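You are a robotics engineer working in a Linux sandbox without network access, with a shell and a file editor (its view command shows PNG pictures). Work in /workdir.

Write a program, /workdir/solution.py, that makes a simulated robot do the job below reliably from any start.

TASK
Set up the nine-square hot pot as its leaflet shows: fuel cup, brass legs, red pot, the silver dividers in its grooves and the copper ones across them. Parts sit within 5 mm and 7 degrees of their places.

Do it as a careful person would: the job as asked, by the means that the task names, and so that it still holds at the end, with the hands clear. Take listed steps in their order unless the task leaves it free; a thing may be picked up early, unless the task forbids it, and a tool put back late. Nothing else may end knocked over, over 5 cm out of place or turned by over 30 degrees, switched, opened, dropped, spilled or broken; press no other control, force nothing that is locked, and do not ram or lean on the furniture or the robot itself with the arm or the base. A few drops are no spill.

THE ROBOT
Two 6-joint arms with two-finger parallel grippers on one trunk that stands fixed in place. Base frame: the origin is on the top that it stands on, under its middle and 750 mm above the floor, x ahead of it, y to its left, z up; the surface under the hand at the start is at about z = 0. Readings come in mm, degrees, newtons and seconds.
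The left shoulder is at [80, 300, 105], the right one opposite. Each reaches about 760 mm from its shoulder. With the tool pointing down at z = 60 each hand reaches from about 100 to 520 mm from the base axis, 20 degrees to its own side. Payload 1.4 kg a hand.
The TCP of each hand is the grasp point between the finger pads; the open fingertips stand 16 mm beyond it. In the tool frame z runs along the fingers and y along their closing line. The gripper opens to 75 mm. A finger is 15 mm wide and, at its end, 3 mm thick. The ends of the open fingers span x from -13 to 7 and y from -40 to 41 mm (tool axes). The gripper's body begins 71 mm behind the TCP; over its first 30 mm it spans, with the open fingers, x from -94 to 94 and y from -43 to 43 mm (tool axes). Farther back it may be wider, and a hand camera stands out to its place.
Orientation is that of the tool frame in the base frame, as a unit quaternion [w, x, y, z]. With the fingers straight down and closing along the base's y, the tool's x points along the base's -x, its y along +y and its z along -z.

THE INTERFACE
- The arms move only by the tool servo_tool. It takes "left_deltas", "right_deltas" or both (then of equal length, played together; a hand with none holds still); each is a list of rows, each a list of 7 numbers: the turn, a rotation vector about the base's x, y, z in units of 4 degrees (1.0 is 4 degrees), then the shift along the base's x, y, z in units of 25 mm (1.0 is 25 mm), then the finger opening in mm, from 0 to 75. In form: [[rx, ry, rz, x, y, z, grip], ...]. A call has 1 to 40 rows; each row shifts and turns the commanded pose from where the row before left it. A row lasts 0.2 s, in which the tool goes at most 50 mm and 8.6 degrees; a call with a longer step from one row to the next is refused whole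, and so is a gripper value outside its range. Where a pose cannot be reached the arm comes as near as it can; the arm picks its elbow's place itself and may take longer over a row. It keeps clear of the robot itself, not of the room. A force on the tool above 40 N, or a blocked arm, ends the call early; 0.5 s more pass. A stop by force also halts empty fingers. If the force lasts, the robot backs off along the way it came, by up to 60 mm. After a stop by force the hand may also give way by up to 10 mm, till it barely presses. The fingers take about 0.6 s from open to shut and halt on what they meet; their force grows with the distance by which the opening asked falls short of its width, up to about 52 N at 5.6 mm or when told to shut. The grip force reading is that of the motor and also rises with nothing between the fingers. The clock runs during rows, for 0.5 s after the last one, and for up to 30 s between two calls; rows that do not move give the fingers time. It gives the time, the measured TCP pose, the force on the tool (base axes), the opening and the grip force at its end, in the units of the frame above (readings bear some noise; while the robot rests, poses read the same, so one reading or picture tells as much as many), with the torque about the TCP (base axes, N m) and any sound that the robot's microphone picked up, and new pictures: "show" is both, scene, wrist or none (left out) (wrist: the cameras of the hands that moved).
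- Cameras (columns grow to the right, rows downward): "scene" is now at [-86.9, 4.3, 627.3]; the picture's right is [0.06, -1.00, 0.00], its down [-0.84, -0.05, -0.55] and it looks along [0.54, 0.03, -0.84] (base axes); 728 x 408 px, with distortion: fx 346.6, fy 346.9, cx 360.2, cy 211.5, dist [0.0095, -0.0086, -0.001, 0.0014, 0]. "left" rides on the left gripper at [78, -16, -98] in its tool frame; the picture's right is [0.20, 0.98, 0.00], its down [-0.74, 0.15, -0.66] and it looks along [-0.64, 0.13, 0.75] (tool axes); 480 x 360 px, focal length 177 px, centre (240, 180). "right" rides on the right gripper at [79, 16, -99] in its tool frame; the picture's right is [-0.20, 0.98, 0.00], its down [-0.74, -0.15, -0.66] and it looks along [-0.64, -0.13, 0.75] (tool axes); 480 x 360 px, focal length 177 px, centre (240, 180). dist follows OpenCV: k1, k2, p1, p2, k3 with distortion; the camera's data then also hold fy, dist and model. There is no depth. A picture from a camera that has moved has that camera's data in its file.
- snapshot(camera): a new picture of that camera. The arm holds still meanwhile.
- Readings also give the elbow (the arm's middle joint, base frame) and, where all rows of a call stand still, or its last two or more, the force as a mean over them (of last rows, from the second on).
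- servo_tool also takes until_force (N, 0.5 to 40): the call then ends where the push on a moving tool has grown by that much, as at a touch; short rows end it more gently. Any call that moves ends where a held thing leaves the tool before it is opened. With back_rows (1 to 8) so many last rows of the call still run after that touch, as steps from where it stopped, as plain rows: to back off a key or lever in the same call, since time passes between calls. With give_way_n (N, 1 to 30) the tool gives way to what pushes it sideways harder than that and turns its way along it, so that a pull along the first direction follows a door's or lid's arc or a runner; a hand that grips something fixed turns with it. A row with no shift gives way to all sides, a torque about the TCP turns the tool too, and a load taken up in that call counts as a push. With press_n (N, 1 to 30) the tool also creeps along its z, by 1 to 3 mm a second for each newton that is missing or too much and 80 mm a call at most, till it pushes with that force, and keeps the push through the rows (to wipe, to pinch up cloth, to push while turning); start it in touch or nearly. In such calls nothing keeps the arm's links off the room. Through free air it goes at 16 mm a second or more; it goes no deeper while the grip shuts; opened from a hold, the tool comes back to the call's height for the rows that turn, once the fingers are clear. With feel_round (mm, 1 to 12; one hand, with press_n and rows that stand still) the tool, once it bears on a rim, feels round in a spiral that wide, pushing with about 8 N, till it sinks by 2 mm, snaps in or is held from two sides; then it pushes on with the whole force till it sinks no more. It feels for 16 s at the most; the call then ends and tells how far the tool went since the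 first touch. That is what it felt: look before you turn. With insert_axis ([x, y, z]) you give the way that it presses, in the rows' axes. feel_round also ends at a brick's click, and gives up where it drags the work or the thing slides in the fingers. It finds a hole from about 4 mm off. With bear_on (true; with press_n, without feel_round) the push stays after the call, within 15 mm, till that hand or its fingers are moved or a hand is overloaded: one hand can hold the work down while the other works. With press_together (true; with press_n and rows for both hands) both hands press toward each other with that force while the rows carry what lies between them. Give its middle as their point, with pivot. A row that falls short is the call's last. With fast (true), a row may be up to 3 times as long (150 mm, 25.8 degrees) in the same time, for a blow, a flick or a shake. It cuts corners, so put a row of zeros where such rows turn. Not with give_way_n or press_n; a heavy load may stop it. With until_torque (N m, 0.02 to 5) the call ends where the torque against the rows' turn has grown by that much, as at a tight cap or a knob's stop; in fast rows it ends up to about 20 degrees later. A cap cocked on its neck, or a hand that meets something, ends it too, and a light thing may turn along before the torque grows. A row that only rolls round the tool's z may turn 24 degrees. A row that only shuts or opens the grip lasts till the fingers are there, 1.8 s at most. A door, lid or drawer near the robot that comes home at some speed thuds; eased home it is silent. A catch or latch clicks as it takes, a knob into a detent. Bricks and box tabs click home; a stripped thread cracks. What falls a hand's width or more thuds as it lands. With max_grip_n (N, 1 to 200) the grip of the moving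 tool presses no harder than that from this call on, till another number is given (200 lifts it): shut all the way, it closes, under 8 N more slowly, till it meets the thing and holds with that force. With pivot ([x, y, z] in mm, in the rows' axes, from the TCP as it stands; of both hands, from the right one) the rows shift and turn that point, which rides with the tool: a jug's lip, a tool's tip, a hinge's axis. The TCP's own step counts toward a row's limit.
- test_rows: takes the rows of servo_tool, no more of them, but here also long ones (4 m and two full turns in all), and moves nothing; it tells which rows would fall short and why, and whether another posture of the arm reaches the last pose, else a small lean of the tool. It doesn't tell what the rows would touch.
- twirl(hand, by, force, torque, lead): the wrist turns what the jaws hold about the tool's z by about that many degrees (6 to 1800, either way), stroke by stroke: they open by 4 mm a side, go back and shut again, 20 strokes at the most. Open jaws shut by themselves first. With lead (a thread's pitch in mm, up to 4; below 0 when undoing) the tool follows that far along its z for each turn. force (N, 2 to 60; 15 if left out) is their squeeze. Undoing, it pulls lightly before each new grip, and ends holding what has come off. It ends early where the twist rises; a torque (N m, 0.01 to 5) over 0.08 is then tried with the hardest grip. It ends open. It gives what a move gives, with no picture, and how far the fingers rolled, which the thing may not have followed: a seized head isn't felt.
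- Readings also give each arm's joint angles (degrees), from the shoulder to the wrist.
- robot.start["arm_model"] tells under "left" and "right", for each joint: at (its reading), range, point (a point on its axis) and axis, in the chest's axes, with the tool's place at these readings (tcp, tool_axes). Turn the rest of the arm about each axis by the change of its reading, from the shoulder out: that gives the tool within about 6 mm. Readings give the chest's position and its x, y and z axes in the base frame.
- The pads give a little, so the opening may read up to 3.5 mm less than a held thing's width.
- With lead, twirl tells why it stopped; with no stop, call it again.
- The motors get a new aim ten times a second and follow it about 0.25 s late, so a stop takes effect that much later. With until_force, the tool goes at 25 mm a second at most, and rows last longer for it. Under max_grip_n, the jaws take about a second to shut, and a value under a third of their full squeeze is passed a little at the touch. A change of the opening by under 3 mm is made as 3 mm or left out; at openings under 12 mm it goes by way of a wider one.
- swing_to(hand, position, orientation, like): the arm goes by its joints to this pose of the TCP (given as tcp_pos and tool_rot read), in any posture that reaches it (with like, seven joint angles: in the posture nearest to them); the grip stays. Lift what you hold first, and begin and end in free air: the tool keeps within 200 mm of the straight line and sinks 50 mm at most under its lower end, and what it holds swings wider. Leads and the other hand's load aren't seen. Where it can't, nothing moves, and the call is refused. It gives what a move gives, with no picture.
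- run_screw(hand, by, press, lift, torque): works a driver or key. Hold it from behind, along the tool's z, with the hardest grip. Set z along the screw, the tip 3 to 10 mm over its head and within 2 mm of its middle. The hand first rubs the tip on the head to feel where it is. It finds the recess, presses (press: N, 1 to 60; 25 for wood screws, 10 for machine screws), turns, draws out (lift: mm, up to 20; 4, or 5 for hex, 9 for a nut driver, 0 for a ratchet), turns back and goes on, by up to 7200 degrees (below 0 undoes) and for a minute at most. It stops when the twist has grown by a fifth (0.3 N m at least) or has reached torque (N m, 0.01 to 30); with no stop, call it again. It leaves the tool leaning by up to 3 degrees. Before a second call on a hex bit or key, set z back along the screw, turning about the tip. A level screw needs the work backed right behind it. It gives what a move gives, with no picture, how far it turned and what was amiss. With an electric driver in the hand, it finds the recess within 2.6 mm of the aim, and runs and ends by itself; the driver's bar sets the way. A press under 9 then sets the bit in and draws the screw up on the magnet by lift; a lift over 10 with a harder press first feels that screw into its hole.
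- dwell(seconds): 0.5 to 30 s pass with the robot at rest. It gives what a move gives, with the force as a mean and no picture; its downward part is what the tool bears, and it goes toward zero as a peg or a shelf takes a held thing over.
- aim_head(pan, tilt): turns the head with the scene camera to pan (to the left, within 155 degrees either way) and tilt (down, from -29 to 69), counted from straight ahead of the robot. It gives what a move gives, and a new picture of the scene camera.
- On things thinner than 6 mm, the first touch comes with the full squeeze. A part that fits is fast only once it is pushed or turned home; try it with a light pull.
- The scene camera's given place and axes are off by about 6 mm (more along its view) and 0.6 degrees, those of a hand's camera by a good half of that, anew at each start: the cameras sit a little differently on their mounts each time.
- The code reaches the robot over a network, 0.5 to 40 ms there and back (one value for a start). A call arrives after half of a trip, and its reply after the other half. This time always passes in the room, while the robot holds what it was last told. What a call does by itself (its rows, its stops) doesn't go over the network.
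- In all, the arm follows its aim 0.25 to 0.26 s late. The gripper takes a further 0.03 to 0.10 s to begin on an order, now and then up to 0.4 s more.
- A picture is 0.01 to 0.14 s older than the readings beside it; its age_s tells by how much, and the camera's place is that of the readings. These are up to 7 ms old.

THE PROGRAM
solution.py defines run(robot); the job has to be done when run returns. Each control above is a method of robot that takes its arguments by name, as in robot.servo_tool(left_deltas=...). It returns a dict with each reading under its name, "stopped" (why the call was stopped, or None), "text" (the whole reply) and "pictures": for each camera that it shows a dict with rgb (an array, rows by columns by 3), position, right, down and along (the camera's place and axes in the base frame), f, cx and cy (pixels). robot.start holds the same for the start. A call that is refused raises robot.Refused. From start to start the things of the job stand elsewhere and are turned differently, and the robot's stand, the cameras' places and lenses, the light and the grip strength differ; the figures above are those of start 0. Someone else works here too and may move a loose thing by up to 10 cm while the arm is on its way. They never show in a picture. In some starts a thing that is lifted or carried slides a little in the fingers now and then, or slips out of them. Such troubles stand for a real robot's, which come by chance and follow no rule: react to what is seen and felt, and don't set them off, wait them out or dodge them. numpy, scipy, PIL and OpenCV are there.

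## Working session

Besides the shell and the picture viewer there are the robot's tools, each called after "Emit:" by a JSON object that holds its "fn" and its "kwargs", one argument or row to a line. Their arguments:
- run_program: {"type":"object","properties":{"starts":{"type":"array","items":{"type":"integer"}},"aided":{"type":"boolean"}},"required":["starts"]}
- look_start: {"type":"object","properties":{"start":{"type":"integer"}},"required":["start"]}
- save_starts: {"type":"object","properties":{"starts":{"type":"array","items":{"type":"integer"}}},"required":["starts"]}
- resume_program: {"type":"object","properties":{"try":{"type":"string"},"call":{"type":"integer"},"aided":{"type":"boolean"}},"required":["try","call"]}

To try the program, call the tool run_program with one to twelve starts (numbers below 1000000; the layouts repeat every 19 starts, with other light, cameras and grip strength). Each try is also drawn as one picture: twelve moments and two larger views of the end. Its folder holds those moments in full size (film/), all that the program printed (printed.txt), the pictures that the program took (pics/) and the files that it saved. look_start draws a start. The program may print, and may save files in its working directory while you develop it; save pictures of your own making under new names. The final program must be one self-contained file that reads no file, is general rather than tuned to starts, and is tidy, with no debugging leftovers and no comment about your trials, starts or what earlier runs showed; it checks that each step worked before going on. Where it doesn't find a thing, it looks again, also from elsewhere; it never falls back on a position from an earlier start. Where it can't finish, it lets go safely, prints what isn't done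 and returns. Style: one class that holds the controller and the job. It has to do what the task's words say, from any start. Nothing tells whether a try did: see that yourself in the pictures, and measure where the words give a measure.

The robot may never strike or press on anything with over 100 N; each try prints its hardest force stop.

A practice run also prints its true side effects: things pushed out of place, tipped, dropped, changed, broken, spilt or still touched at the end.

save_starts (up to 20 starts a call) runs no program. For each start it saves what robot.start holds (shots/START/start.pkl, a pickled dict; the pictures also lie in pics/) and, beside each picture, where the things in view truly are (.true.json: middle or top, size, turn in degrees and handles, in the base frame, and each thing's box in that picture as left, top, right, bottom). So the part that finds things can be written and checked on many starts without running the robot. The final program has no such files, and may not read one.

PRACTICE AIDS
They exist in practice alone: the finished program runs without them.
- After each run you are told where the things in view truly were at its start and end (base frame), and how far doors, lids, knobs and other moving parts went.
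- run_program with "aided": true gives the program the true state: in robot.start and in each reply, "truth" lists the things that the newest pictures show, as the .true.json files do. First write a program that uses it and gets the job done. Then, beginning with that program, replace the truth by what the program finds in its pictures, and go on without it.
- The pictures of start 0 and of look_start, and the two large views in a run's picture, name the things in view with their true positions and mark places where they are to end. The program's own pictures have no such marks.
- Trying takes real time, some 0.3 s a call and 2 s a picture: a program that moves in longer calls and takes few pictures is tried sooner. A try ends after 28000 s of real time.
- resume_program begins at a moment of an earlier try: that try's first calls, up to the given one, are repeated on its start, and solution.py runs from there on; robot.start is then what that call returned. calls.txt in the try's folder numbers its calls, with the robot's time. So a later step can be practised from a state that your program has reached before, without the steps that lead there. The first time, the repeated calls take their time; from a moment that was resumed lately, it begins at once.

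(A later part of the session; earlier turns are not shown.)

Emit:
{"fn": "run_program", "kwargs": {
  "starts": [0],
  "aided": true
}}

```text
start 0: the program ran to its end; ended at 57 s after 50 calls; force stops 0; side effects: none; picture: runs/003_start0/film.png
truly, at the start (base frame, mm): cast iron stove plate middle [300.0, 35.0, 14.0], turned -116.0 degrees; fuel cup middle [482.0, 125.0, 19.0], turned 88.0 degrees; brass stove leg middle [445.0, -276.0, 54.0], turned -89.0 degrees; brass stove leg middle [443.0, -184.0, 54.0], turned -89.0 degrees; brass stove leg middle [488.0, -275.0, 54.0], turned -89.0 degrees; brass stove leg middle [486.0, -183.0, 54.0], turned -89.0 degrees; red hot pot middle [338.0, 314.0, 32.0], turned -3.0 degrees; silver divider middle [299.0, -233.0, 34.0], turned -89.0 degrees; silver divider middle [334.0, -232.0, 34.0], turned -89.0 degrees; copper divider middle [369.0, -231.0, 34.0], turned -89.0 degrees; copper divider middle [404.0, -231.0, 34.0], turned -89.0 degrees; blue drying rack middle [393.0, -231.0, 11.0], turned -89.0 degrees; end board middle [294.0, -445.0, 24.0], turned -90.0 degrees; square dish middle [387.0, 478.0, 14.0], turned -84.0 degrees; grooved side board middle [390.0, -495.0, 29.0], turned -90.0 degrees; grooved side board middle [342.0, -495.0, 29.0], turned -90.0 degrees
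truly, at the end (base frame, mm): cast iron stove plate middle [300.0, 35.0, 14.0], turned -116.0 degrees; fuel cup middle [482.0, 125.0, 19.0], turned 88.0 degrees; brass stove leg middle [515.0, -169.0, 54.0], turned -85.0 degrees; red hot pot middle [338.0, 314.0, 32.0], turned -3.0 degrees; silver divider middle [328.0, -230.0, 34.0], turned -86.0 degrees; silver divider middle [365.0, -227.0, 34.0], turned -86.0 degrees; copper divider middle [402.0, -224.0, 34.0], turned -86.0 degrees; copper divider middle [434.0, -221.0, 34.0], turned -86.0 degrees; blue drying rack middle [424.0, -222.0, 11.0], turned -86.0 degrees; small triangular dish middle [257.0, 492.0, 14.0], turned -170.0 degrees; square dish middle [387.0, 478.0, 14.0], turned -84.0 degrees; hot pot leaflet middle [642.0, 48.0, 133.0], turned -90.0 degrees; small triangular dish middle [497.0, 530.0, 14.0], turned -82.0 degrees; lacquer tray middle [317.0, 665.0, 9.0], turned -90.0 degrees
 3.9, 0.0, 103.8, 47.8, 92.3, 5.6] None 16.0
left [340.  35.  50.] err [-19.4  -8.6  34.3] [ -0.5 -24.6  -0.2] [-1.4, 3.1, -1.2] [49.6, 14.5, 0.0, 97.5, 51.1, 108.1, 46.7] None 18.3
left [320.   5.  55.] err [-17.9  -6.7  35. ] [-23.4  -9.    0.4] [-0.8, 1.3, 0.1] [49.9, 12.7, 0.0, 99.2, 44.3, 82.1, -18.0] None 21.5
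left [420. 110. 120.] err [-20.2  -8.7  32.7] [ -0.1 -24.4  -0.5] [0.6, -1.9, 0.2] [40.7, -4.5, 0.0, 115.6, 22.1, 121.7, 26.1] None 24.6
left [440. 120.  70.] err [-18.8  -6.9  35.5] [  0.  -25.3   0.2] [-1.9, 0.9, -0.8] [29.5, 17.5, 0.0, 89.5, 50.7, 102.2, 27.4] None 26.5
left [400. 120. 200.] err [-19.9  -9.   34.3] [ -0.5 -25.   -0.2] [-2.5, 1.8, -2.4] [32.9, 16.0, 0.0, 61.0, 81.4, 102.9, 30.2] None 28.4
left [300. 330. 220.] err [-18.1  -9.   34.9] [  0.2 -25.    0.3] [1.0, 0.3, 0.9] [-6.0, -16.0, 0.0, 88.1, 83.1, 87.7, -5.2] None 30.9
right [ 393. -231.  200.] err [  3.3 -40.8 -44.5] [ 0.5 -0.5  0.2] [1.0, 0.6, 1.4] [4.1, 25.2, 0.0, 66.6, 87.7, 89.6, 3.9] None 31.9
right [ 313. -231.  110.] err [  2.3 -42.3 -38.3] [ 0.9 -0.9  0. ] [1.4, -4.2, 21.7] [4.7, 6.5, 0.0, 109.7, 62.7, 89.2, 4.6] None 33.8
right [ 233. -231.   70.] err [ 65.1 -41.3 -20.9] [ -1.2 -11.    1.8] [7.4, 0.8, 14.3] [9.1, -24.1, 0.0, 143.5, 30.0, 95.0, 5.7] None 34.9
right [ 313. -231.  150.] err [ 12.4 -42.6 -42.1] [ 0.   1.8 -0.1] [-1.3, -0.4, -0.6] [4.8, 10.1, 0.0, 97.8, 73.9, 89.9, 4.9] None 36.6
right [ 413. -231.  130.] err [  7.6 -41.9 -38. ] [ 0.   3.  -0.3] [-4.4, 0.4, 0.9] [4.0, 23.2, 0.0, 83.2, 66.6, 90.5, 4.3] None 38.3
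right [ 423. -231.  170.] err [ 13.5 -41.1 -40.9] [-1.7  0.2 -0.5] [2.4, 0.8, 0.5] [11.5, 25.9, 0.0, 72.0, 82.7, 91.6, -78.0] None 41.9
right [ 333. -231.  110.] err [ 19.7 -43.6 -35.8] [-2.3 -1.6  0.2] [-0.4, 1.3, 10.5] [14.7, 6.6, 0.0, 109.7, 62.7, 92.6, -75.4] None 43.6
right [ 443. -186.  140.] err [  1.8 -44.7 -38.4] [-2.8  2.8 -0.6] [-5.7, -2.3, -0.7] [17.1, 33.2, 0.0, 67.6, 82.7, 91.8, -72.2] None 45.5
right [ 443. -231.  170.] err [ 12.1 -18.4 -57. ] [-0.8  1.5 48.8] [-5.7, -0.7, -1.3] [11.6, 39.9, 0.0, 53.7, 87.6, 91.1, -37.2] None 47.5
right [ 443. -276.  140.] err [  1.5  -5.8 -50.2] [ 5.9  0.8 49.8] [1.8, 2.3, 9.0] [-3.3, 37.3, 0.0, 64.2, 81.9, 85.3, 36.8] None 51.0
right [ 393. -231.  170.] err [ 12.4 -17.2 -58.6] [-0.6  1.9 47.9] [3.7, 0.8, 1.2] [13.1, 26.8, 0.0, 74.8, 80.1, 90.9, -34.8] None 54.5
right [300.  35. 120.] err [ 13.2 -16.5 -56.9] [-1.4  0.7 47.8] [-2.8, -2.8, -1.2] [55.6, 41.2, 0.0, 62.9, 77.2, 90.8, -37.2] None 57.4
```

```bash
cd /workdir; ls runs/003_start0 runs/003_start0/pics | head -70 | tr '\n' ' '; head -c 5000 runs/003_start0/printed.txt; head -30 runs/003_start0/calls.txt | cut -c1-200
```

```text
runs/003_start0: calls.txt film film.png log.pkl pics printed.txt solution.py  runs/003_start0/pics: 000_left.json 000_left.png 000_right.json 000_right.png 000_scene.json 000_scene.png 005_left.json 005_left.png 008_left.json 008_left.png 010_left.json 010_left.png 012_left.json 012_left.png 015_left.json 015_left.png 017_left.json 017_left.png 019_left.json 019_left.png 022_left.json 022_left.png 024_left.json 024_left.png 027_left.json 027_left.png 029_left.json 029_left.png 034_right.json 034_right.png 036_right.json 036_right.png 038_right.json 038_right.png 042_right.json 042_right.png 045_right.json 045_right.png 047_right.json 047_right.png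 049_right.json 049_right.png 053_right.json 053_right.png 056_right.json 056_right.png 058_right.json 058_right.png 059_scene.json 059_scene.png left [398.  297.2 131.6] err [ 0.  -0.2  0.1] [ 0.  -0.  -0.1] [0.0, -0.2, 0.1] [0.3, 24.8, 0.0, 72.6, 82.4, 89.7, 0.5] None 1.1
left [398.  297.2 131.6] err [ 0.  -0.2  0.1] [ 0.  -0.  -0.1] [-0.3, -0.6, 0.0] [0.3, 24.8, 0.0, 72.6, 82.4, 89.7, 0.5] None 2.2
left [398.  297.2 131.6] err [ 0.  -0.2  0.1] [ 0.  -0.  -0.1] [0.1, 0.4, 0.3] [0.3, 24.8, 0.0, 72.6, 82.4, 89.7, 0.5] None 3.4
t: 3.4
left_tcp_pos: [398.0, 297.0, 131.7]
left_tool_rot: [0.001, -0.002, 1.0, -0.003]
left_ft_force: [0.1, 0.4, 0.3]
left_mean force: [-0.02, 0.04, 0.07]
left_moment: [0.02, 0.01, 0.02]
left_gripper_width: 75.0
left_finger_force: 0.0
left_joint angles: [0.3, 24.8, 0.0, 72.6, 82.4, 89.7, 0.5]
left_elbow: [191.3, 298.9, 344.9]
right_tcp_pos: [398.8, -297.0, 131.1]
right_tool_rot: [0.003, 0.001, 1.0, 0.004]
right_ft_force: [-0.3, -0.2, -0.9]
right_mean force: [0.21, 0.13, 0.01]
right_moment: [0.0, 0.01, 0.0]
right_gripper_width: 75.0
right_finger_force: 0.0
right_joint angles: [0.3, 24.8, 0.0, 72.8, 82.1, 89.6, 0.4]
right_elbow: [190.9, -299.1, 345.0]
left joints allow a turn about the tool's z of: [120.0, -120.0]
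chest position: [0.1, -0.1, 105.0]
chest axes: [[1.0, 0.0, 0.0], [0.0, 1.0, 0.0], [0.0, 0.0, 1.0]]
head pan, tilt: [3.4, 57.0]
left [338. 314. 200.] err [ 30.7  -8.8 -34.3] [-0.3 -0.3  0.5] [4.1, -0.6, 1.8] [-1.0, 18.7, 0.0, 73.3, 87.7, 89.7, -0.5] None 4.5
taken
dict_keys(['stopped', 'text', 'taken', 'truth', 'pictures'])
left [388. 314. 130.] err [-19.4  -9.3  34.2] [ -0.3 -24.8   0.4] [-2.5, -0.2, -1.3] [-1.0, 19.0, 0.0, 73.4, 87.7, 89.7, -0.6] None 5.2
left [398. 314.  85.] err [-21.1  -8.9  33.7] [ -0.1 -24.6   0.1] [-2.0, 0.5, -0.9] [-1.0, -3.2, 0.0, 110.0, 48.7, 89.5, -0.9] None 6.9
left [358. 314. 100.] err [-20.   -7.1  33.7] [-21.2 -12.5   0.2] [-0.8, -0.8, -2.3] [-7.0, -4.5, 0.0, 106.5, 67.6, 67.5, -64.8] None 9.6
left [338. 294. 100.] err [-19.6  -8.2  33.7] [-24.5  -0.2   0.2] [-2.5, -0.3, -1.4] [-3.3, -2.7, 0.0, 104.5, 79.4, 65.5, -93.3] None 11.6
left [300.  65. 170.] err [-18.   -8.4  34.3] [-18.  -17.4  -0.3] [-1.1, 1.8, -1.2] [47.7, 1.3, 0.0, 86.0, 67.8, 90.7, 2.2] None 14.3
left [300.  35.  80.] err [-20.5  -6.5  34.1] [-17.6 -17.2  -0.3] [0.6, 0.2, 0.9] [51.4, 3.9, 0.0, 103.8, 47.8, 92.3, 5.6] None 16.0
left [340.  35.  50.] err [-19.4  -8.6  34.3] [ -0.5 -24.6  -0.2] [-1.4, 3.1, -1.2] [49.6, 14.5, 0.0, 97.5, 51.1, 108.1, 46.7] None 18.3
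left [320.   5.  55.] err [-17.9  -6.7  35. ] [-23.4  -9.    0.4] [-0.8, 1.3, 0.1] [49.9, 12.7, 0.0, 99.2, 44.3, 82.1, -18.0] None 21.5
left [420. 110. 120.] err [-20.2  -8.7  32.7] [ -0.1 -24.4  -0.5] [0.6, -1.9, 0.2] [40.7, -4.5, 0.0, 115.6, 22.1, 121.7, 26.1] None 24.6
left [440. 120.  70.] err [-18.8  -6.9  35.5] [  0.  -25.3   0.2] [-1.9, 0.9, -0.8] [29.5, 17.5, 0.0, 89.5, 50.7, 102.2, 27.4] None 26.5
left [400. 120. 200.] err [-19.9  -9.   34.3] [ -0.5 -25.   -0.2] [-2.5, 1.8, -2.4] [32.9, 16.0, 0.0, 61.0, 81.4, 102.9, 30.2] None 28.4
left [300. 330. 220.] err [-18.1  -9.   34.9] [  0.2 -25.    0.3] [1.0, 0.3, 0.9] [-6.0, -16.0, 0.0, 88.1, 83.1, 87.7, -5.2] None 30.9
right [ 393. -231.  200.] err [  3.3 -40.8 -44.5] [ 0.5 -0.5  0.2] [1.0, 0.6, 1.4] [4.1, 25.2, 0.0, 66.6, 87.7, 89.6, 3.9] None 31.9
right [ 313. -231.  110.] err [  2.3 -42.3 -38.3] [ 0.9 -0.9  0. ] [1.4, -4.2, 21.7] [4.7, 6.5, 0.0, 109.7, 62.7, 89.2, 4.6] None 33.8
right [ 233. -231.   70.] err [ 65.1 -41.3 -20.9] [ -1.2 -11.    1.8] [7.4, 0.8, 14.3] [9.1, -24.1, 0.0, 143.5, 30.0, 95.0, 5.7] None 34.9
right [ 313. -231.  150.] err [ 12.4 -42.6 -42.1] [ 0.   1.8 -0.1] [-1.3, -0.4, -0.6] [4.8, 10.1, 0.0, 97.8, 73.9, 89.9, 4.9] None 36.6
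right [ 413. -231.  130.] err [  7.6 -41.9 -38. ] [ 0.   3.  -0.3] [-4.4, 0.4, 0.9] [4.0, 23.2, 0.0, 83.2, 66.6, 90.5, 4.3] None 38.3
right [ 423. -231.  170.] err [ 13.5 -41.1 -40.9] [-1.7  0.2 -0.5] [2.4, 0.8, 0.5] [11.5, 25.9, 0.0, 72.0, 82.7, 91.6, -78.0] None 41.9
right [ 333. -231.  110.] err [ 19.7 -43.6 -35.8] [-2.3 -1.6  0.2] [-0.4, 1.3, 10.5] [14.7, 6.6, 0.0, 109.7, 62.7, 92.6, -75.4] None 43.6
right [ 443. -186.  140.] err [  1.8 -44.7 -38.4] [-2.8  2.8 -0.6] [-5.7, -2.3, -0.7] [17.1, 33.2, 0.0, 67.6, 82.7, 91.8, -72.2] None 45.5
right [ 443. -231.  170.] err [ 12.1 -18.4 -57. ] [-0.8  1.5 48.8] [-5.7, -0.7, -1.3] [11.6, 39.9, 0.0, 53.7, 87.6, 91.1, -37.2] None 47.5
right [ 443. -276.  140.] err [  1.5  -5.8 -50.2] [ 5.9  0.8 49.8] [1.8, 2.3, 9.0] [-3.3, 37.3, 0.0, 64.2, 81.9, 85.3, 36.8] None 51.0
right [ 393. -231.  170.] err [ 12.4 -17.2 -58.6] [-0.6  1.9 47.9] [3.7, 0.8, 1.2] [13.1, 26.8, 0.0, 74.8, 80.1, 90.9, -34.8] None 54.5
right [300.  35. 120.] err [ 13.2 -16.5 -56.9] [-1.4  0.7 47.8] [-2.8, -2.8, -1.2] [55.6, 41.2, 0.0, 62.9, 77.2, 90.8, -37.2] None 57.4
1 1.1 s servo_tool
2 2.2 s servo_tool
3 3.4 s servo_tool
4 4.5 s servo_tool
5 4.5 s snapshot
6 5.2 s servo_tool
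7 5.2 s snapshot
8 6.9 s servo_tool
9 6.9 s snapshot
10 9.6 s servo_tool
11 9.6 s snapshot
12 11.6 s servo_tool
13 11.6 s snapshot
14 14.3 s servo_tool
15 14.3 s snapshot
16 16.0 s servo_tool
17 16.0 s snapshot
18 18.3 s servo_tool
19 18.4 s snapshot
20 21.5 s servo_tool
21 21.5 s snapshot
22 24.6 s servo_tool
23 24.6 s snapshot
24 26.5 s servo_tool
25 26.5 s snapshot
26 28.4 s servo_tool
27 30.9 s servo_tool
28 31.9 s servo_tool
29 31.9 s snapshot
30 33.8 s servo_tool
```

View /workdir/runs/003_start0/film.png

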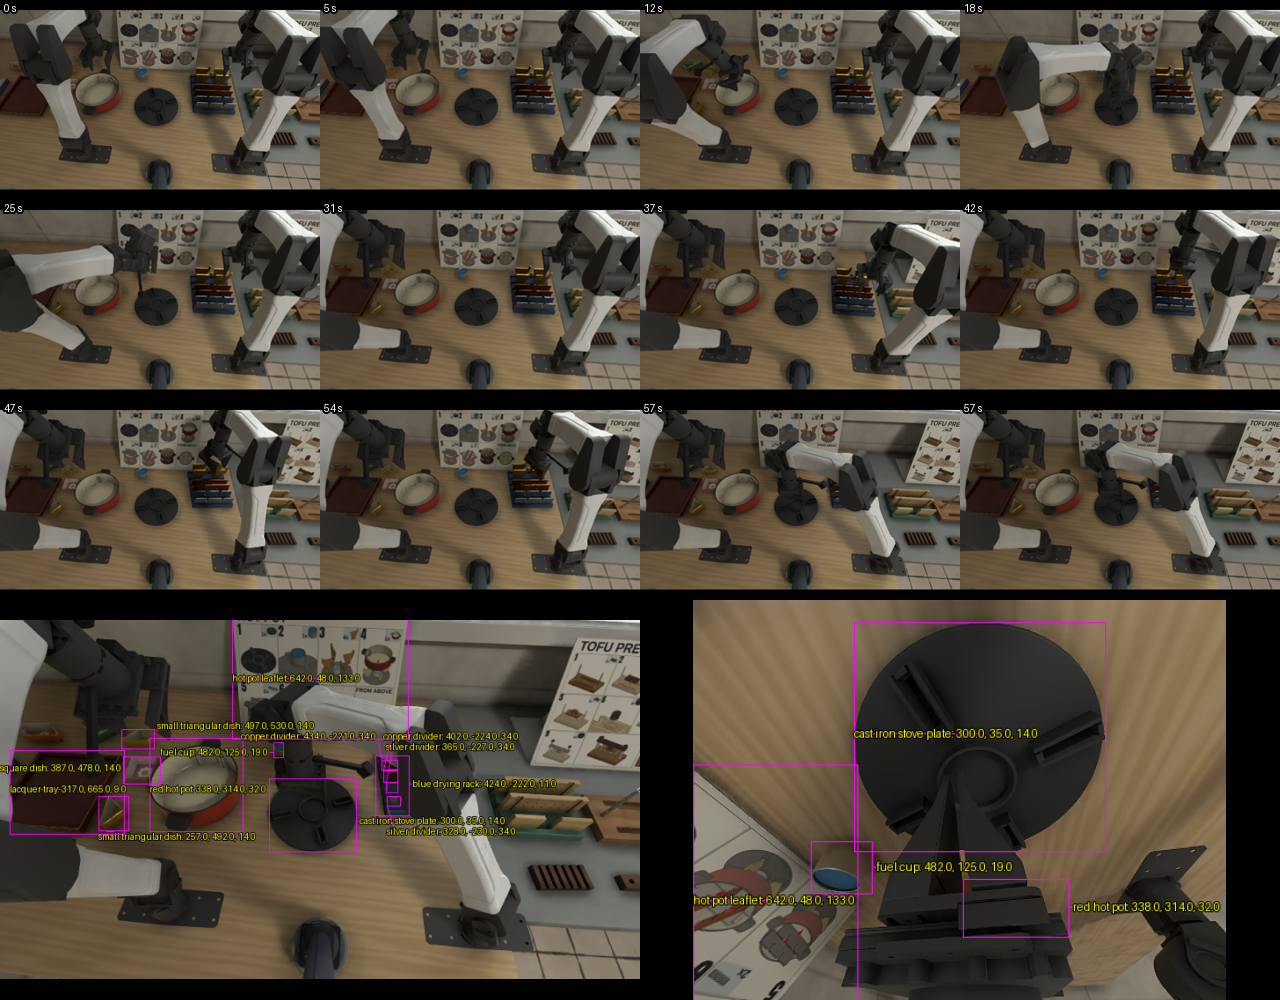

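```bash
cd /workdir; cat > dev/mont.py <<'E'
import sys
from PIL import Image, ImageDraw
import numpy as np
def mont(files,out,cols=3,scale=1.0,gamma=1.0,crop=None):
    ims=[]
    for f in files:
        m=Image.open(f).convert('RGB') if isinstance(f,str) else Image.fromarray(f)
        if crop: m=m.crop(crop)
        if gamma!=1: m=Image.fromarray((255*(np.array(m)/255.)**gamma).astype('uint8'))
        m=m.resize((int(m.width*scale),int(m.height*scale)),Image.BICUBIC)
        if isinstance(f,str): ImageDraw.Draw(m).text((3,3),f.split('/')[-1],fill=(255,255,0))
        ims.append(m)
    w=max(m.width for m in ims);h=max(m.height for m in ims)
    W=Image.new('RGB',(w*cols,h*((len(ims)+cols-1)//cols)))
    for i,m in enumerate(ims): W.paste(m,((i%cols)*w,(i//cols)*h))
    W.save(out)
if __name__=='__main__':
    mont(sys.argv[5:],sys.argv[1],int(sys.argv[2]),float(sys.argv[3]),float(sys.argv[4]))
E
cd runs/003_start0/pics; python3 /workdir/dev/mont.py /workdir/dev/a.png 3 1 0.75 005_left.png 010_left.png 012_left.png 015_left.png 019_left.png 022_left.png 024_left.png 027_left.png 029_left.png;  python3 /workdir/dev/mont.py /workdir/dev/b.png 3 1 0.75 034_right.png 036_right.png 038_right.png 042_right.png 045_right.png 047_right.png 049_right.png 053_right.png 056_right.png
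```

```text
(no output)
```

View /workdir/dev/a.png

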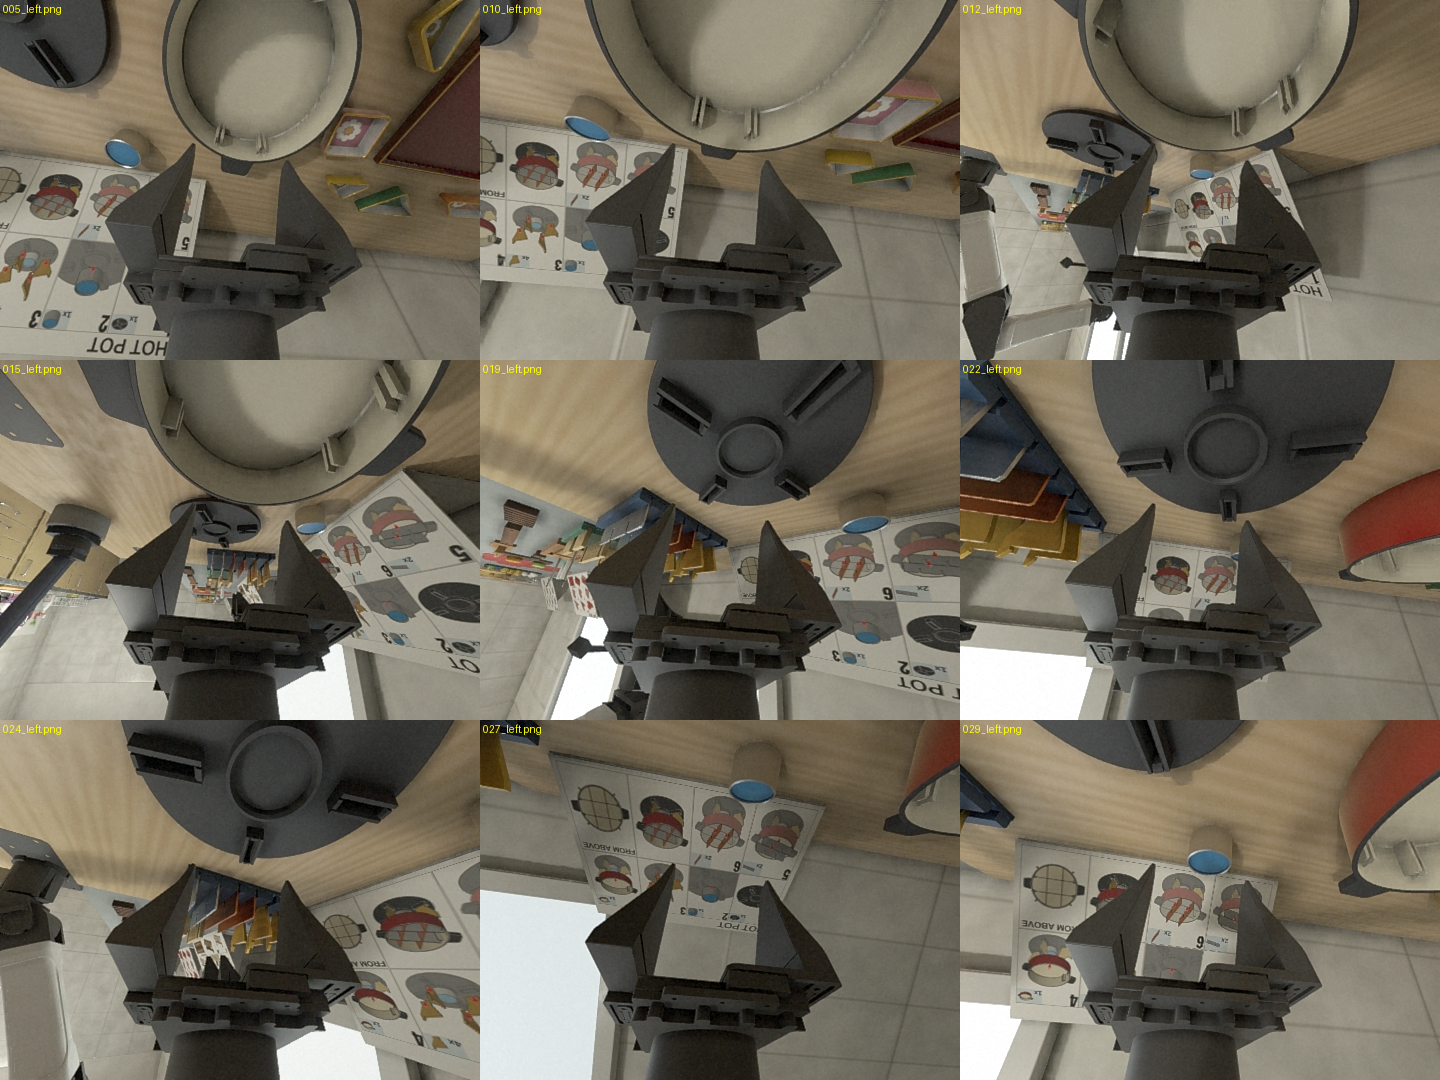

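View /workdir/dev/b.png

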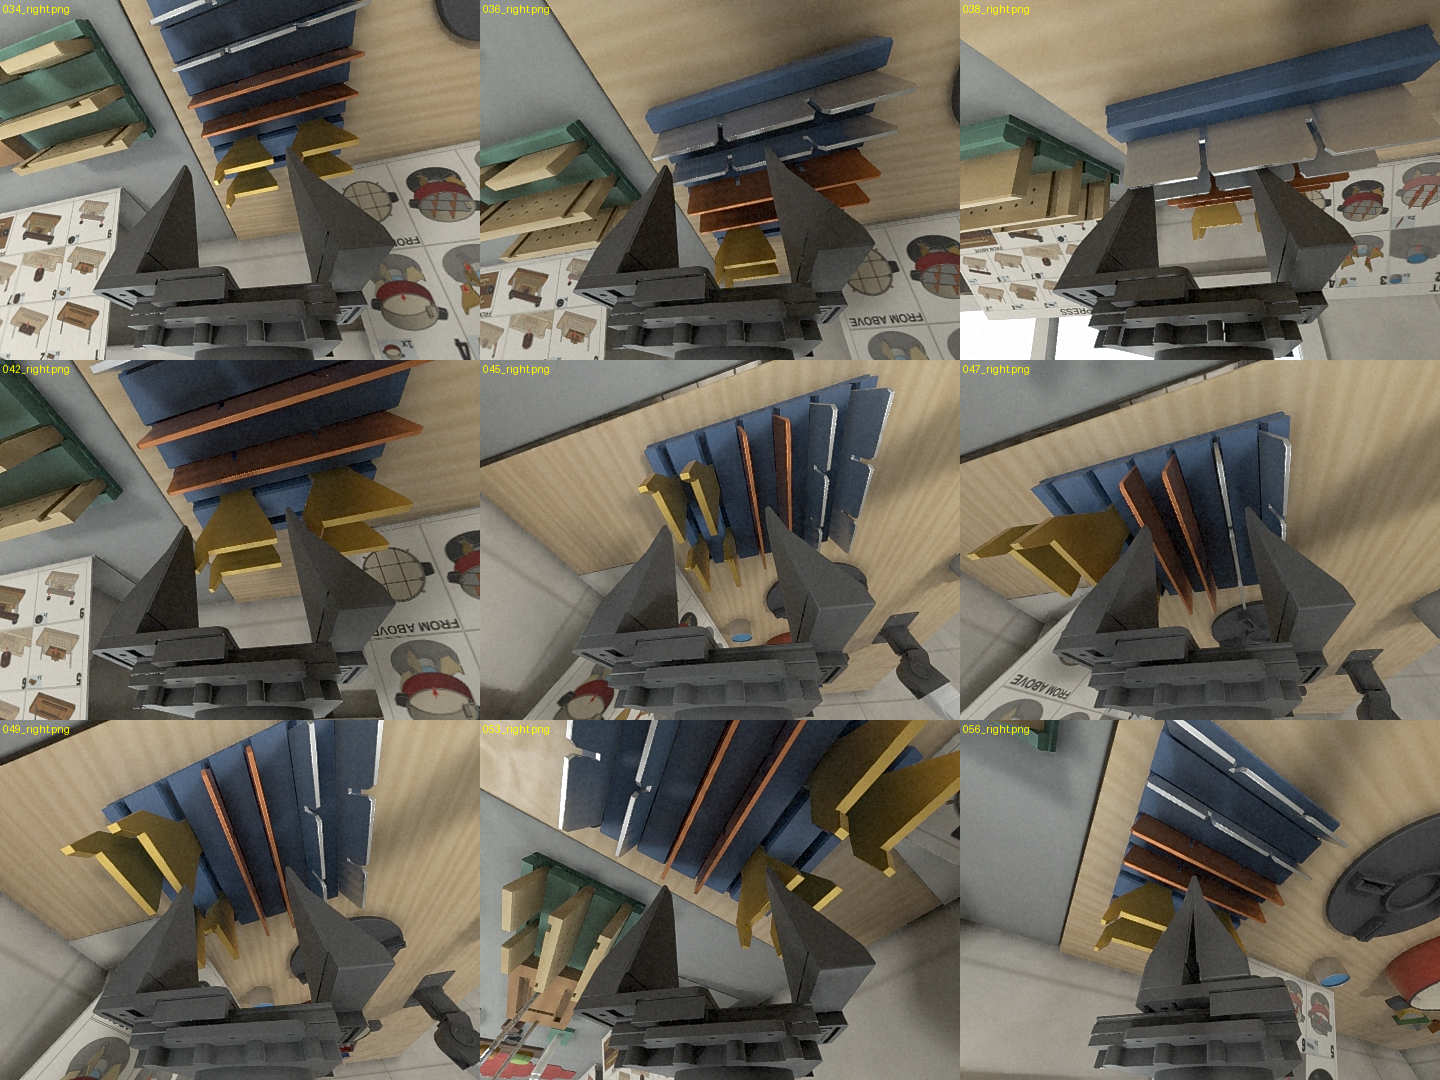

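```bash
cd /workdir; cat > dev/kin0.py <<'E'
import pickle,numpy as np,json,glob
from scipy.spatial.transform import Rotation as Rot
np.set_printoptions(precision=4,suppress=True,linewidth=150)
def Rq(q): return Rot.from_quat([q[1],q[2],q[3],q[0]]).as_matrix()
for s in (0,1,7):
  d=pickle.load(open(f'shots/{s}/start.pkl','rb'))
  for h in ('left','right'):
    m=d['arm_model'][h]
    q0=np.array(m['at']);P=np.array(m['point']);A=np.array(m['axis'])
    tcp=np.array(m['tcp']);R=np.array(m['tool_axes']).T
    # bring to reference q
    qr=np.array([0,0,0,90,90,90,0.])
    for i in range(6,-1,-1):
        if i==2: continue
        r=Rot.from_rotvec(A[i]/np.linalg.norm(A[i])*np.radians(qr[i]-q0[i])).as_matrix()
        for j in range(i+1,7):
            P[j]=P[i]+r@(P[j]-P[i]);A[j]=r@A[j]
        tcp=P[i]+r@(tcp-P[i]);R=r@R
    print(s,h,np.round(P,1).tolist(),np.round(tcp,1),np.round(A,3).tolist(),np.round(R,3).tolist())
    p=d['pictures'][h];Rt=Rq(d[h+'_tool_rot'])
    print('  cam in tool',Rt.T@(p['position']-d[h+'_tcp_pos']),(Rt.T@np.array([p['right'],p['down'],p['along']]).T).T.tolist().__repr__()[:0],np.round((Rt.T@np.array([p['right'],p['down'],p['along']]).T).T,3).tolist())
log=pickle.load(open('runs/003_start0/log.pkl','rb'))
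print({k:v for k,v in log[0][1]['pictures']['left'].items() if k!='rgb'}, log[0][1]['taken'])
E
python3 dev/kin0.py; python3 - <<'E'
import pickle,numpy as np
from scipy.spatial.transform import Rotation as Rot
def Rq(q): return Rot.from_quat([q[1],q[2],q[3],q[0]]).as_matrix()
for s in range(19):
  d=pickle.load(open(f'/workdir/shots/{s}/start.pkl','rb'))
  o=[]
  for h in ('left','right'):
    p=d['pictures'][h];Rt=Rq(d[h+'_tool_rot'])
    o.append((np.round(Rt.T@(p['position']-d[h+'_tcp_pos']),1).tolist(),np.round(Rt.T@p['along'],3).tolist()))
  print(s,o,d['pictures']['scene']['dist'][:2])
E
```

```text
0 left [[60.0, 300.0, -40.9], [80.0, 300.0, 0.0], [80.0, 300.0, 0.0], [80.0, 300.0, 264.0], [325.0, 300.0, 324.0], [364.5, 300.0, 250.0], [325.0, 300.0, 214.7]] [281.  300.   83.7] [[0.0, 0.0, -1.0], [-0.0, 1.0, 0.0], [0.0, 0.0, 0.0], [-0.0, 1.0, -0.0], [-0.0, 1.0, 0.0], [1.0, 0.0, 0.0], [-0.0, 0.0, 1.0]] [[-1.0, -0.0, 0.0], [-0.0, 1.0, -0.0], [-0.0, -0.0, -1.0]]
  cam in tool [ 77.5007 -16.5289 -99.0563]  [[0.2, 0.98, 0.0], [-0.739, 0.151, -0.657], [-0.643, 0.131, 0.754]]
0 right [[60.0, -300.0, -40.9], [80.0, -300.0, 0.0], [80.0, -300.0, 0.0], [79.9, -300.0, 264.1], [325.0, -300.0, 324.0], [364.5, -300.0, 250.0], [325.0, -300.1, 214.7]] [ 281.  -300.    83.8] [[0.0, 0.0, 1.0], [0.0, 1.0, 0.0], [0.0, 0.0, 0.0], [0.0, 1.0, 0.0], [0.0, 1.0, 0.0], [-1.0, 0.0, 0.0], [-0.0, 0.0, -1.0]] [[-1.0, 0.0, -0.0], [0.0, 1.0, 0.0], [0.0, 0.0, -1.0]]
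  cam in tool [ 80.1389  16.6331 -99.184 ]  [[-0.205, 0.979, 0.001], [-0.739, -0.154, -0.656], [-0.642, -0.135, 0.755]]
1 left [[60.0, 300.0, -40.9], [80.0, 300.0, 0.0], [80.0, 300.0, 0.0], [80.0, 300.0, 264.0], [325.0, 300.0, 324.0], [364.5, 300.0, 250.1], [325.0, 300.0, 214.7]] [280.9 300.   83.8] [[0.0, 0.0, -1.0], [-0.0, 1.0, 0.0], [0.0, 0.0, 0.0], [-0.0, 1.0, 0.0], [-0.0, 1.0, 0.0], [1.0, 0.0, -0.0], [0.0, 0.0, 1.0]] [[-1.0, 0.0, -0.0], [0.0, 1.0, -0.0], [0.0, 0.0, -1.0]]
  cam in tool [ 78.0652 -15.5837 -99.8348]  [[0.202, 0.979, -0.001], [-0.739, 0.152, -0.657], [-0.643, 0.133, 0.754]]
1 right [[60.0, -300.0, -40.9], [80.0, -300.0, 0.0], [80.0, -300.0, 0.0], [80.0, -300.0, 264.1], [325.0, -300.0, 324.1], [364.5, -300.0, 250.0], [325.0, -300.0, 214.8]] [ 281.  -300.    83.7] [[0.0, 0.0, 1.0], [0.0, 1.0, 0.0], [0.0, 0.0, 0.0], [0.0, 1.0, -0.0], [0.0, 1.0, -0.0], [-1.0, 0.0, -0.0], [0.0, -0.0, -1.0]] [[-1.0, 0.0, 0.0], [0.0, 1.0, -0.0], [0.0, -0.0, -1.0]]
  cam in tool [ 79.9241  14.956  -99.2599]  [[-0.201, 0.98, 0.0], [-0.739, -0.152, -0.657], [-0.643, -0.132, 0.754]]
7 left [[60.0, 300.0, -40.9], [80.0, 300.0, 0.0], [80.0, 300.0, 0.0], [79.9, 300.0, 264.1], [324.9, 300.0, 324.0], [364.5, 300.0, 250.0], [324.9, 300.0, 214.7]] [280.9 300.   83.7] [[0.0, 0.0, -1.0], [0.0, 1.0, 0.0], [0.0, 0.0, 0.0], [0.0, 1.0, -0.0], [0.0, 1.0, 0.0], [1.0, -0.0, -0.0], [0.0, 0.0, 1.0]] [[-1.0, 0.0, -0.0], [0.0, 1.0, -0.0], [0.0, -0.0, -1.0]]
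  cam in tool [ 78.3057 -17.2261 -99.9262]  [[0.202, 0.979, 0.0], [-0.74, 0.152, -0.655], [-0.642, 0.132, 0.755]]
7 right [[60.0, -300.0, -40.9], [80.0, -300.0, -0.0], [80.0, -300.0, -0.0], [79.9, -300.0, 264.1], [325.0, -299.9, 324.0], [364.5, -300.0, 250.0], [325.0, -300.0, 214.7]] [ 281.  -300.    83.7] [[0.0, 0.0, 1.0], [-0.0, 1.0, 0.0], [0.0, 0.0, 0.0], [-0.0, 1.0, 0.0], [-0.0, 1.0, 0.0], [-1.0, -0.0, -0.0], [-0.0, 0.0, -1.0]] [[-1.0, -0.0, -0.0], [0.0, 1.0, 0.0], [0.0, 0.0, -1.0]]
  cam in tool [ 79.8673  17.6862 -99.0734]  [[-0.202, 0.979, -0.002], [-0.739, -0.153, -0.657], [-0.643, -0.131, 0.754]]
{'position': array([290.9, 288.4, 264.1]), 'right': array([-0.2105,  0.9776, -0.0071]), 'down': array([0.734 , 0.1628, 0.6594]), 'along': array([ 0.6458,  0.1335, -0.7517]), 'f': 176.6, 'cx': 240.0, 'cy': 180.0, 'age_s': 0.038} 
0 [([77.5, -16.5, -99.1], [-0.643, 0.131, 0.754]), ([80.1, 16.6, -99.2], [-0.642, -0.135, 0.755])] [ 0.0095 -0.0086]
1 [([78.1, -15.6, -99.8], [-0.643, 0.133, 0.754]), ([79.9, 15.0, -99.3], [-0.643, -0.132, 0.754])] [ 0.0095 -0.0086]
2 [([79.8, -15.9, -99.6], [-0.644, 0.135, 0.753]), ([77.6, 16.3, -99.2], [-0.643, -0.132, 0.755])] [ 0.0095 -0.0086]
3 [([79.8, -16.7, -99.7], [-0.643, 0.132, 0.754]), ([78.0, 17.3, -99.1], [-0.643, -0.134, 0.754])] [ 0.0095 -0.0086]
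4 [([79.4, -15.7, -99.7], [-0.643, 0.133, 0.754]), ([77.6, 15.2, -99.4], [-0.643, -0.134, 0.754])] [ 0.0095 -0.0086]
5 [([79.9, -15.1, -99.9], [-0.643, 0.133, 0.754]), ([77.7, 15.7, -99.2], [-0.643, -0.133, 0.754])] [ 0.0095 -0.0086]
6 [([79.6, -15.7, -99.8], [-0.644, 0.133, 0.754]), ([77.5, 15.6, -99.4], [-0.641, -0.134, 0.755])] [ 0.0095 -0.0086]
7 [([78.3, -17.2, -99.9], [-0.642, 0.132, 0.755]), ([79.9, 17.7, -99.1], [-0.643, -0.131, 0.754])] [ 0.0095 -0.0086]
8 [([78.1, -16.5, -100.0], [-0.641, 0.133, 0.756]), ([80.8, 16.1, -99.0], [-0.642, -0.132, 0.755])] [ 0.0095 -0.0086]
9 [([79.6, -15.8, -99.2], [-0.643, 0.133, 0.754]), ([78.2, 15.3, -99.0], [-0.643, -0.134, 0.754])] [ 0.0095 -0.0086]
10 [([78.4, -16.4, -99.9], [-0.643, 0.134, 0.754]), ([80.8, 16.0, -99.1], [-0.641, -0.135, 0.755])] [ 0.0095 -0.0086]
11 [([79.4, -16.1, -99.8], [-0.642, 0.135, 0.754]), ([77.9, 15.7, -99.3], [-0.643, -0.133, 0.754])] [ 0.0095 -0.0086]
12 [([78.7, -17.2, -99.6], [-0.642, 0.134, 0.755]), ([79.8, 17.8, -99.3], [-0.642, -0.132, 0.755])] [ 0.0095 -0.0086]
13 [([80.1, -16.0, -99.9], [-0.642, 0.133, 0.755]), ([76.9, 16.3, -99.2], [-0.643, -0.133, 0.754])] [ 0.0095 -0.0086]
14 [([78.3, -17.2, -99.8], [-0.642, 0.134, 0.755]), ([80.4, 17.6, -99.1], [-0.643, -0.132, 0.755])] [ 0.0095 -0.0086]
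15 [([79.1, -15.6, -99.6], [-0.642, 0.134, 0.755]), ([78.5, 14.5, -99.2], [-0.641, -0.132, 0.756])] [ 0.0095 -0.0086]
16 [([79.7, -17.1, -99.8], [-0.644, 0.134, 0.753]), ([78.4, 18.0, -99.2], [-0.642, -0.133, 0.755])] [ 0.0095 -0.0086]
17 [([79.0, -15.8, -99.7], [-0.644, 0.133, 0.754]), ([78.8, 14.8, -99.5], [-0.643, -0.136, 0.753])] [ 0.0095 -0.0086]
18 [([79.9, -16.1, -99.8], [-0.642, 0.132, 0.755]), ([77.1, 16.2, -99.4], [-0.641, -0.135, 0.755])] [ 0.0095 -0.0086]
```

```bash
cd /workdir; cat > dev/base.py <<'E'
import numpy as np, pickle, time, cv2
from scipy.spatial.transform import Rotation as Rot
def rot(v):
    return cv2.Rodrigues(np.asarray(v,float))[0]
def rotvec(R): return Rot.from_matrix(R).as_rotvec()
def Rx(a): return rot([np.radians(a),0,0])
def Ry(a): return rot([0,np.radians(a),0])
def Rz(a): return rot([0,0,np.radians(a)])
def pose(p=(0,0,0),R=None):
    T=np.eye(4); T[:3,3]=p
    if R is not None: T[:3,:3]=R
    return T
def inv(T): return pose(-T[:3,:3].T@T[:3,3],T[:3,:3].T)
def Rq(q): return Rot.from_quat([q[1],q[2],q[3],q[0]]).as_matrix()
DOWN=np.diag([-1.,1,-1])
SIDE={'left':1,'right':-1}
LIM=np.array([[-148,173],[-88,118],[2,175],[-88,88],[2,178],[-118,118.]])
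def chain(h,q):
    s=SIDE[h]
    P=np.array([[60,300*s,64],[80,300*s,105],[80,300*s,369],[325,300*s,429],[325,300*s,355],[325,300*s,355.]])
    A=np.array([[0,0,-s],[0,1,0],[0,1,0],[0,1,0],[s,0,0],[0,0,s]],float)
    T=np.eye(4);pts=[];ax=[]
    for p,a,d in zip(P,A,np.radians(np.array(q)-[0,0,90,90,90,0])):
        pts.append(T[:3,:3]@p+T[:3,3]);ax.append(T[:3,:3]@a)
        R=rot(a*d);T=T@pose(p-R@p,R)
    return T@pose([281,300*s,188.7],DOWN),np.array(pts),np.array(ax)
def fk(h,q): return chain(h,q)[0]
def ik(h,T):
    s=SIDE[h];R=T[:3,:3]
    W=T[:3,3]-44*R[:,0]-166.3*R[:,2]-[60,300*s,105]
    az=np.arctan2(W[1],W[0]);Q=rot([0,0,-az]);W=Q@W;R=Q@R
    z=R[:,2]
    pitch=np.arctan2(-z[0],-z[2]); side=np.arcsin(np.clip(z[1],-1,1))
    M=(rot([0,pitch,0])@rot([side,0,0])).T@R@DOWN
    roll=np.arctan2(M[1,0],M[0,0])
    u=W[0]-20+74*np.sin(pitch);v=W[2]+74*np.cos(pitch)
    L1,L2=264.,np.hypot(245,60)
    c=(u*u+v*v-L1*L1-L2*L2)/(2*L1*L2)
    if abs(c)>1: return None
    b=np.arccos(c)
    q2=np.arctan2(u,v)-np.arctan2(L2*np.sin(b),L1+L2*np.cos(b))
    q3=b+np.arctan2(60,245)
    return np.degrees([-s*az,q2,q3,pitch+np.pi-q2-q3,np.pi/2+s*side,s*roll])
def margin(h,T):
    q=ik(h,T)
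    if q is None: return -99
    return min((q-LIM[:,0]).min(),(LIM[:,1]-q).min(),q[2]-25)
def tool(p,yaw=0,tilt=0,lean=0):
    # tilt>0: fingers swing away from the camera side (camera goes down)
    return pose(p,Rz(yaw)@Ry(-tilt)@Rx(lean)@DOWN)
def lerp(A,B,t):
    return pose(A[:3,3]+t*(B[:3,3]-A[:3,3]),rot(t*rotvec(B[:3,:3]@A[:3,:3].T))@A[:3,:3])
class Arm:
    def __init__(s,robot):
        s.r=robot;s.last=robot.start;s.log=[]
        s.cmd={h:s.meas(h) for h in SIDE};s.g={h:75 for h in SIDE}
    def meas(s,h): return pose(s.last[h+'_tcp_pos'],Rq(s.last[h+'_tool_rot']))
    def q(s,h): return np.delete(s.last[h+'_joint angles'],2)
    def play(s,h,path,g=None,rest=2,**kw):
        if g is not None: s.g[h]=g
        rows=[];A=s.cmd[h]
        for B in path:
            rows.append([float(x) for x in (*np.degrees(rotvec(B[:3,:3]@A[:3,:3].T))/4,*(B[:3,3]-A[:3,3])/25,s.g[h])]);A=B
        rows+=[[0]*6+[s.g[h]]]*rest
        for i in range(0,len(rows),40):
            s.last=s.r.servo_tool(**{h+'_deltas':rows[i:i+40]},**kw)
            if s.last['stopped']:
                print('STOPPED',s.last['stopped']);s.cmd[h]=s.meas(h);return False
        s.cmd[h]=A
        return True
    def line(s,h,T,step=30,g=None,**kw):
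        A=s.cmd[h]
        n=int(max(1,np.ceil(np.linalg.norm(T[:3,3]-A[:3,3])/step),np.ceil(np.degrees(np.linalg.norm(rotvec(T[:3,:3]@A[:3,:3].T)))/7)))
        path=[lerp(A,T,(i+1)/n) for i in range(n)]
        m=min(margin(h,B) for B in path)
        if m<0.5: print('UNREACHABLE line',m); return False
        return s.play(h,path,g,**kw)
    def joint(s,h,T,g=None,**kw):
        if margin(h,T)<0.5: print('UNREACHABLE',T[:3,3],ik(h,T)); return False
        a,b=ik(h,s.cmd[h]),ik(h,T)
        for n in range(1,200):
            path=[fk(h,a+(b-a)*i/n) for i in range(n+1)]
            if all(np.linalg.norm(A[:3,3]-B[:3,3])<35 and np.linalg.norm(rotvec(A[:3,:3].T@B[:3,:3]))<np.radians(8) for A,B in zip(path,path[1:])): break
        return s.play(h,path[1:],g,**kw)
    def snap(s,c,tag=''):
        r=s.r.snapshot(camera=c)
        s.log.append(dict(cam=c,tag=tag,pic=r['pictures'][c],truth=r.get('truth'),state={k:v for k,v in s.last.items() if k not in('pictures','text','truth','arm_model')},cmd={h:s.cmd[h].copy() for h in SIDE}))
        return r
    def rep(s,h,tag=''):
        M=s.meas(h);C=s.cmd[h]
        print(tag,h,'p',np.round(M[:3,3],1),'lag',np.round(M[:3,3]-C[:3,3],1),np.round(np.degrees(rotvec(M[:3,:3]@C[:3,:3].T)),1),'F',s.last.get(h+'_mean force',s.last[h+'_ft_force']),'w',s.last[h+'_gripper_width'],s.last[h+'_finger_force'],'t',s.last['t'])
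E
cat > dev/t1.py <<'E'
import sys;sys.path.insert(0,'/workdir/dev')
from base import *
np.set_printoptions(precision=1,suppress=True,linewidth=150)
for h in SIDE:
    for i in range(3):
        q=np.array([20,20,80,50,100,30.])+np.random.randn(6)*15
        print(np.abs(ik(h,fk(h,q))-q).max())
print(fk('left',[49.9, 12.7, 99.2, 44.3, 82.1, -18.0])[:3,3],np.array([320-17.9,5-6.7,90]))
print(fk('right',[55.6, 41.2, 62.9, 77.2, 90.8, -37.2])[:3,3],np.array([313.2,35-16.5,120-56.9]))
# max TCP height for right arm
for p in [(300,35),(413,10),(329,70),(213,-10),(298,-123)]:
  print(p)
  for yaw in (-60,-30,0,30,45,60,90,120,135,150):
    o=[]
    for tilt in (-50,-40,-30,-20,0,10,20,30,40):
        zs=[z for z in range(40,330,5) if margin('right',tool([*p,z],yaw,tilt))>2]
        o.append(max(zs) if zs else 0)
    print('  yaw',yaw,o)
E
python3 dev/t1.py
```

```text
9.237055564881302e-14
2.842170943040401e-14
3.552713678800501e-14
8.526512829121202e-14
2.842170943040401e-14
1.4210854715202004e-14
[301.8  -1.7  89.8] [302.1  -1.7  90. ]
[313.   18.4  63.1] [313.2  18.5  63.1]
(300, 35)
  yaw -60 [250, 230, 210, 185, 135, 105, 0, 0, 0]
  yaw -30 [0, 65, 90, 105, 120, 125, 130, 125, 120]
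  yaw 0 [0, 0, 0, 0, 105, 145, 180, 210, 245]
  yaw 30 [0, 0, 0, 0, 95, 155, 210, 260, 310]
  yaw 45 [0, 0, 0, 0, 90, 155, 215, 270, 320]
  yaw 60 [0, 0, 0, 0, 90, 155, 215, 270, 325]
  yaw 90 [0, 0, 0, 0, 100, 150, 200, 245, 290]
  yaw 120 [0, 0, 0, 45, 110, 140, 160, 185, 205]
  yaw 135 [0, 40, 70, 95, 120, 130, 135, 140, 135]
  yaw 150 [115, 130, 135, 135, 130, 120, 105, 90, 65]
(413, 10)
  yaw -60 [125, 125, 120, 110, 85, 65, 40, 0, 0]
  yaw -30 [0, 0, 0, 0, 55, 80, 105, 125, 145]
  yaw 0 [0, 0, 0, 0, 0, 95, 150, 200, 245]
  yaw 30 [0, 0, 0, 0, 0, 100, 170, 230, 280]
  yaw 45 [0, 0, 0, 0, 0, 100, 170, 230, 285]
  yaw 60 [0, 0, 0, 0, 0, 95, 165, 225, 275]
  yaw 90 [0, 0, 0, 0, 0, 90, 140, 185, 230]
  yaw 120 [0, 0, 0, 0, 65, 80, 90, 100, 105]
  yaw 135 [45, 65, 75, 80, 75, 70, 60, 40, 0]
  yaw 150 [190, 175, 155, 135, 90, 60, 0, 0, 0]
(329, 70)
  yaw -60 [240, 210, 185, 160, 105, 70, 0, 0, 0]
  yaw -30 [0, 0, 0, 55, 80, 90, 95, 95, 90]
  yaw 0 [0, 0, 0, 0, 55, 105, 145, 185, 220]
  yaw 30 [0, 0, 0, 0, 0, 110, 175, 230, 280]
  yaw 45 [0, 0, 0, 0, 0, 115, 180, 240, 290]
  yaw 60 [0, 0, 0, 0, 0, 115, 180, 240, 295]
  yaw 90 [0, 0, 0, 0, 45, 110, 165, 215, 265]
  yaw 120 [0, 0, 0, 0, 65, 100, 125, 150, 175]
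  yaw 135 [0, 0, 0, 45, 80, 90, 100, 105, 105]
  yaw 150 [85, 100, 105, 105, 90, 80, 70, 50, 0]
(213, -10)
  yaw -60 [280, 260, 240, 220, 165, 0, 0, 0, 0]
  yaw -30 [125, 145, 155, 160, 160, 155, 150, 135, 115]
  yaw 0 [0, 0, 70, 105, 155, 180, 200, 215, 230]
  yaw 30 [0, 0, 0, 55, 150, 190, 235, 275, 315]
  yaw 45 [0, 0, 0, 45, 150, 195, 245, 290, 325]
  yaw 60 [0, 0, 0, 0, 150, 195, 245, 295, 325]
  yaw 90 [0, 0, 0, 50, 150, 195, 235, 280, 325]
  yaw 120 [0, 0, 60, 95, 155, 180, 205, 225, 250]
  yaw 135 [0, 70, 100, 125, 160, 170, 180, 190, 190]
  yaw 150 [105, 125, 140, 150, 160, 160, 155, 150, 130]
(298, -123)
  yaw -60 [150, 160, 170, 175, 170, 160, 145, 130, 105]
  yaw -30 [0, 65, 95, 125, 165, 180, 195, 205, 215]
  yaw 0 [0, 0, 0, 85, 160, 195, 235, 270, 305]
  yaw 30 [0, 0, 0, 65, 160, 205, 250, 295, 325]
  yaw 45 [0, 0, 0, 65, 160, 205, 250, 295, 325]
  yaw 60 [0, 0, 0, 70, 160, 200, 245, 285, 325]
  yaw 90 [0, 0, 70, 105, 165, 190, 215, 235, 260]
  yaw 120 [95, 120, 135, 150, 165, 170, 170, 165, 150]
  yaw 135 [155, 165, 175, 175, 170, 160, 145, 125, 0]
  yaw 150 [220, 220, 210, 200, 170, 145, 0, 0, 0]
```

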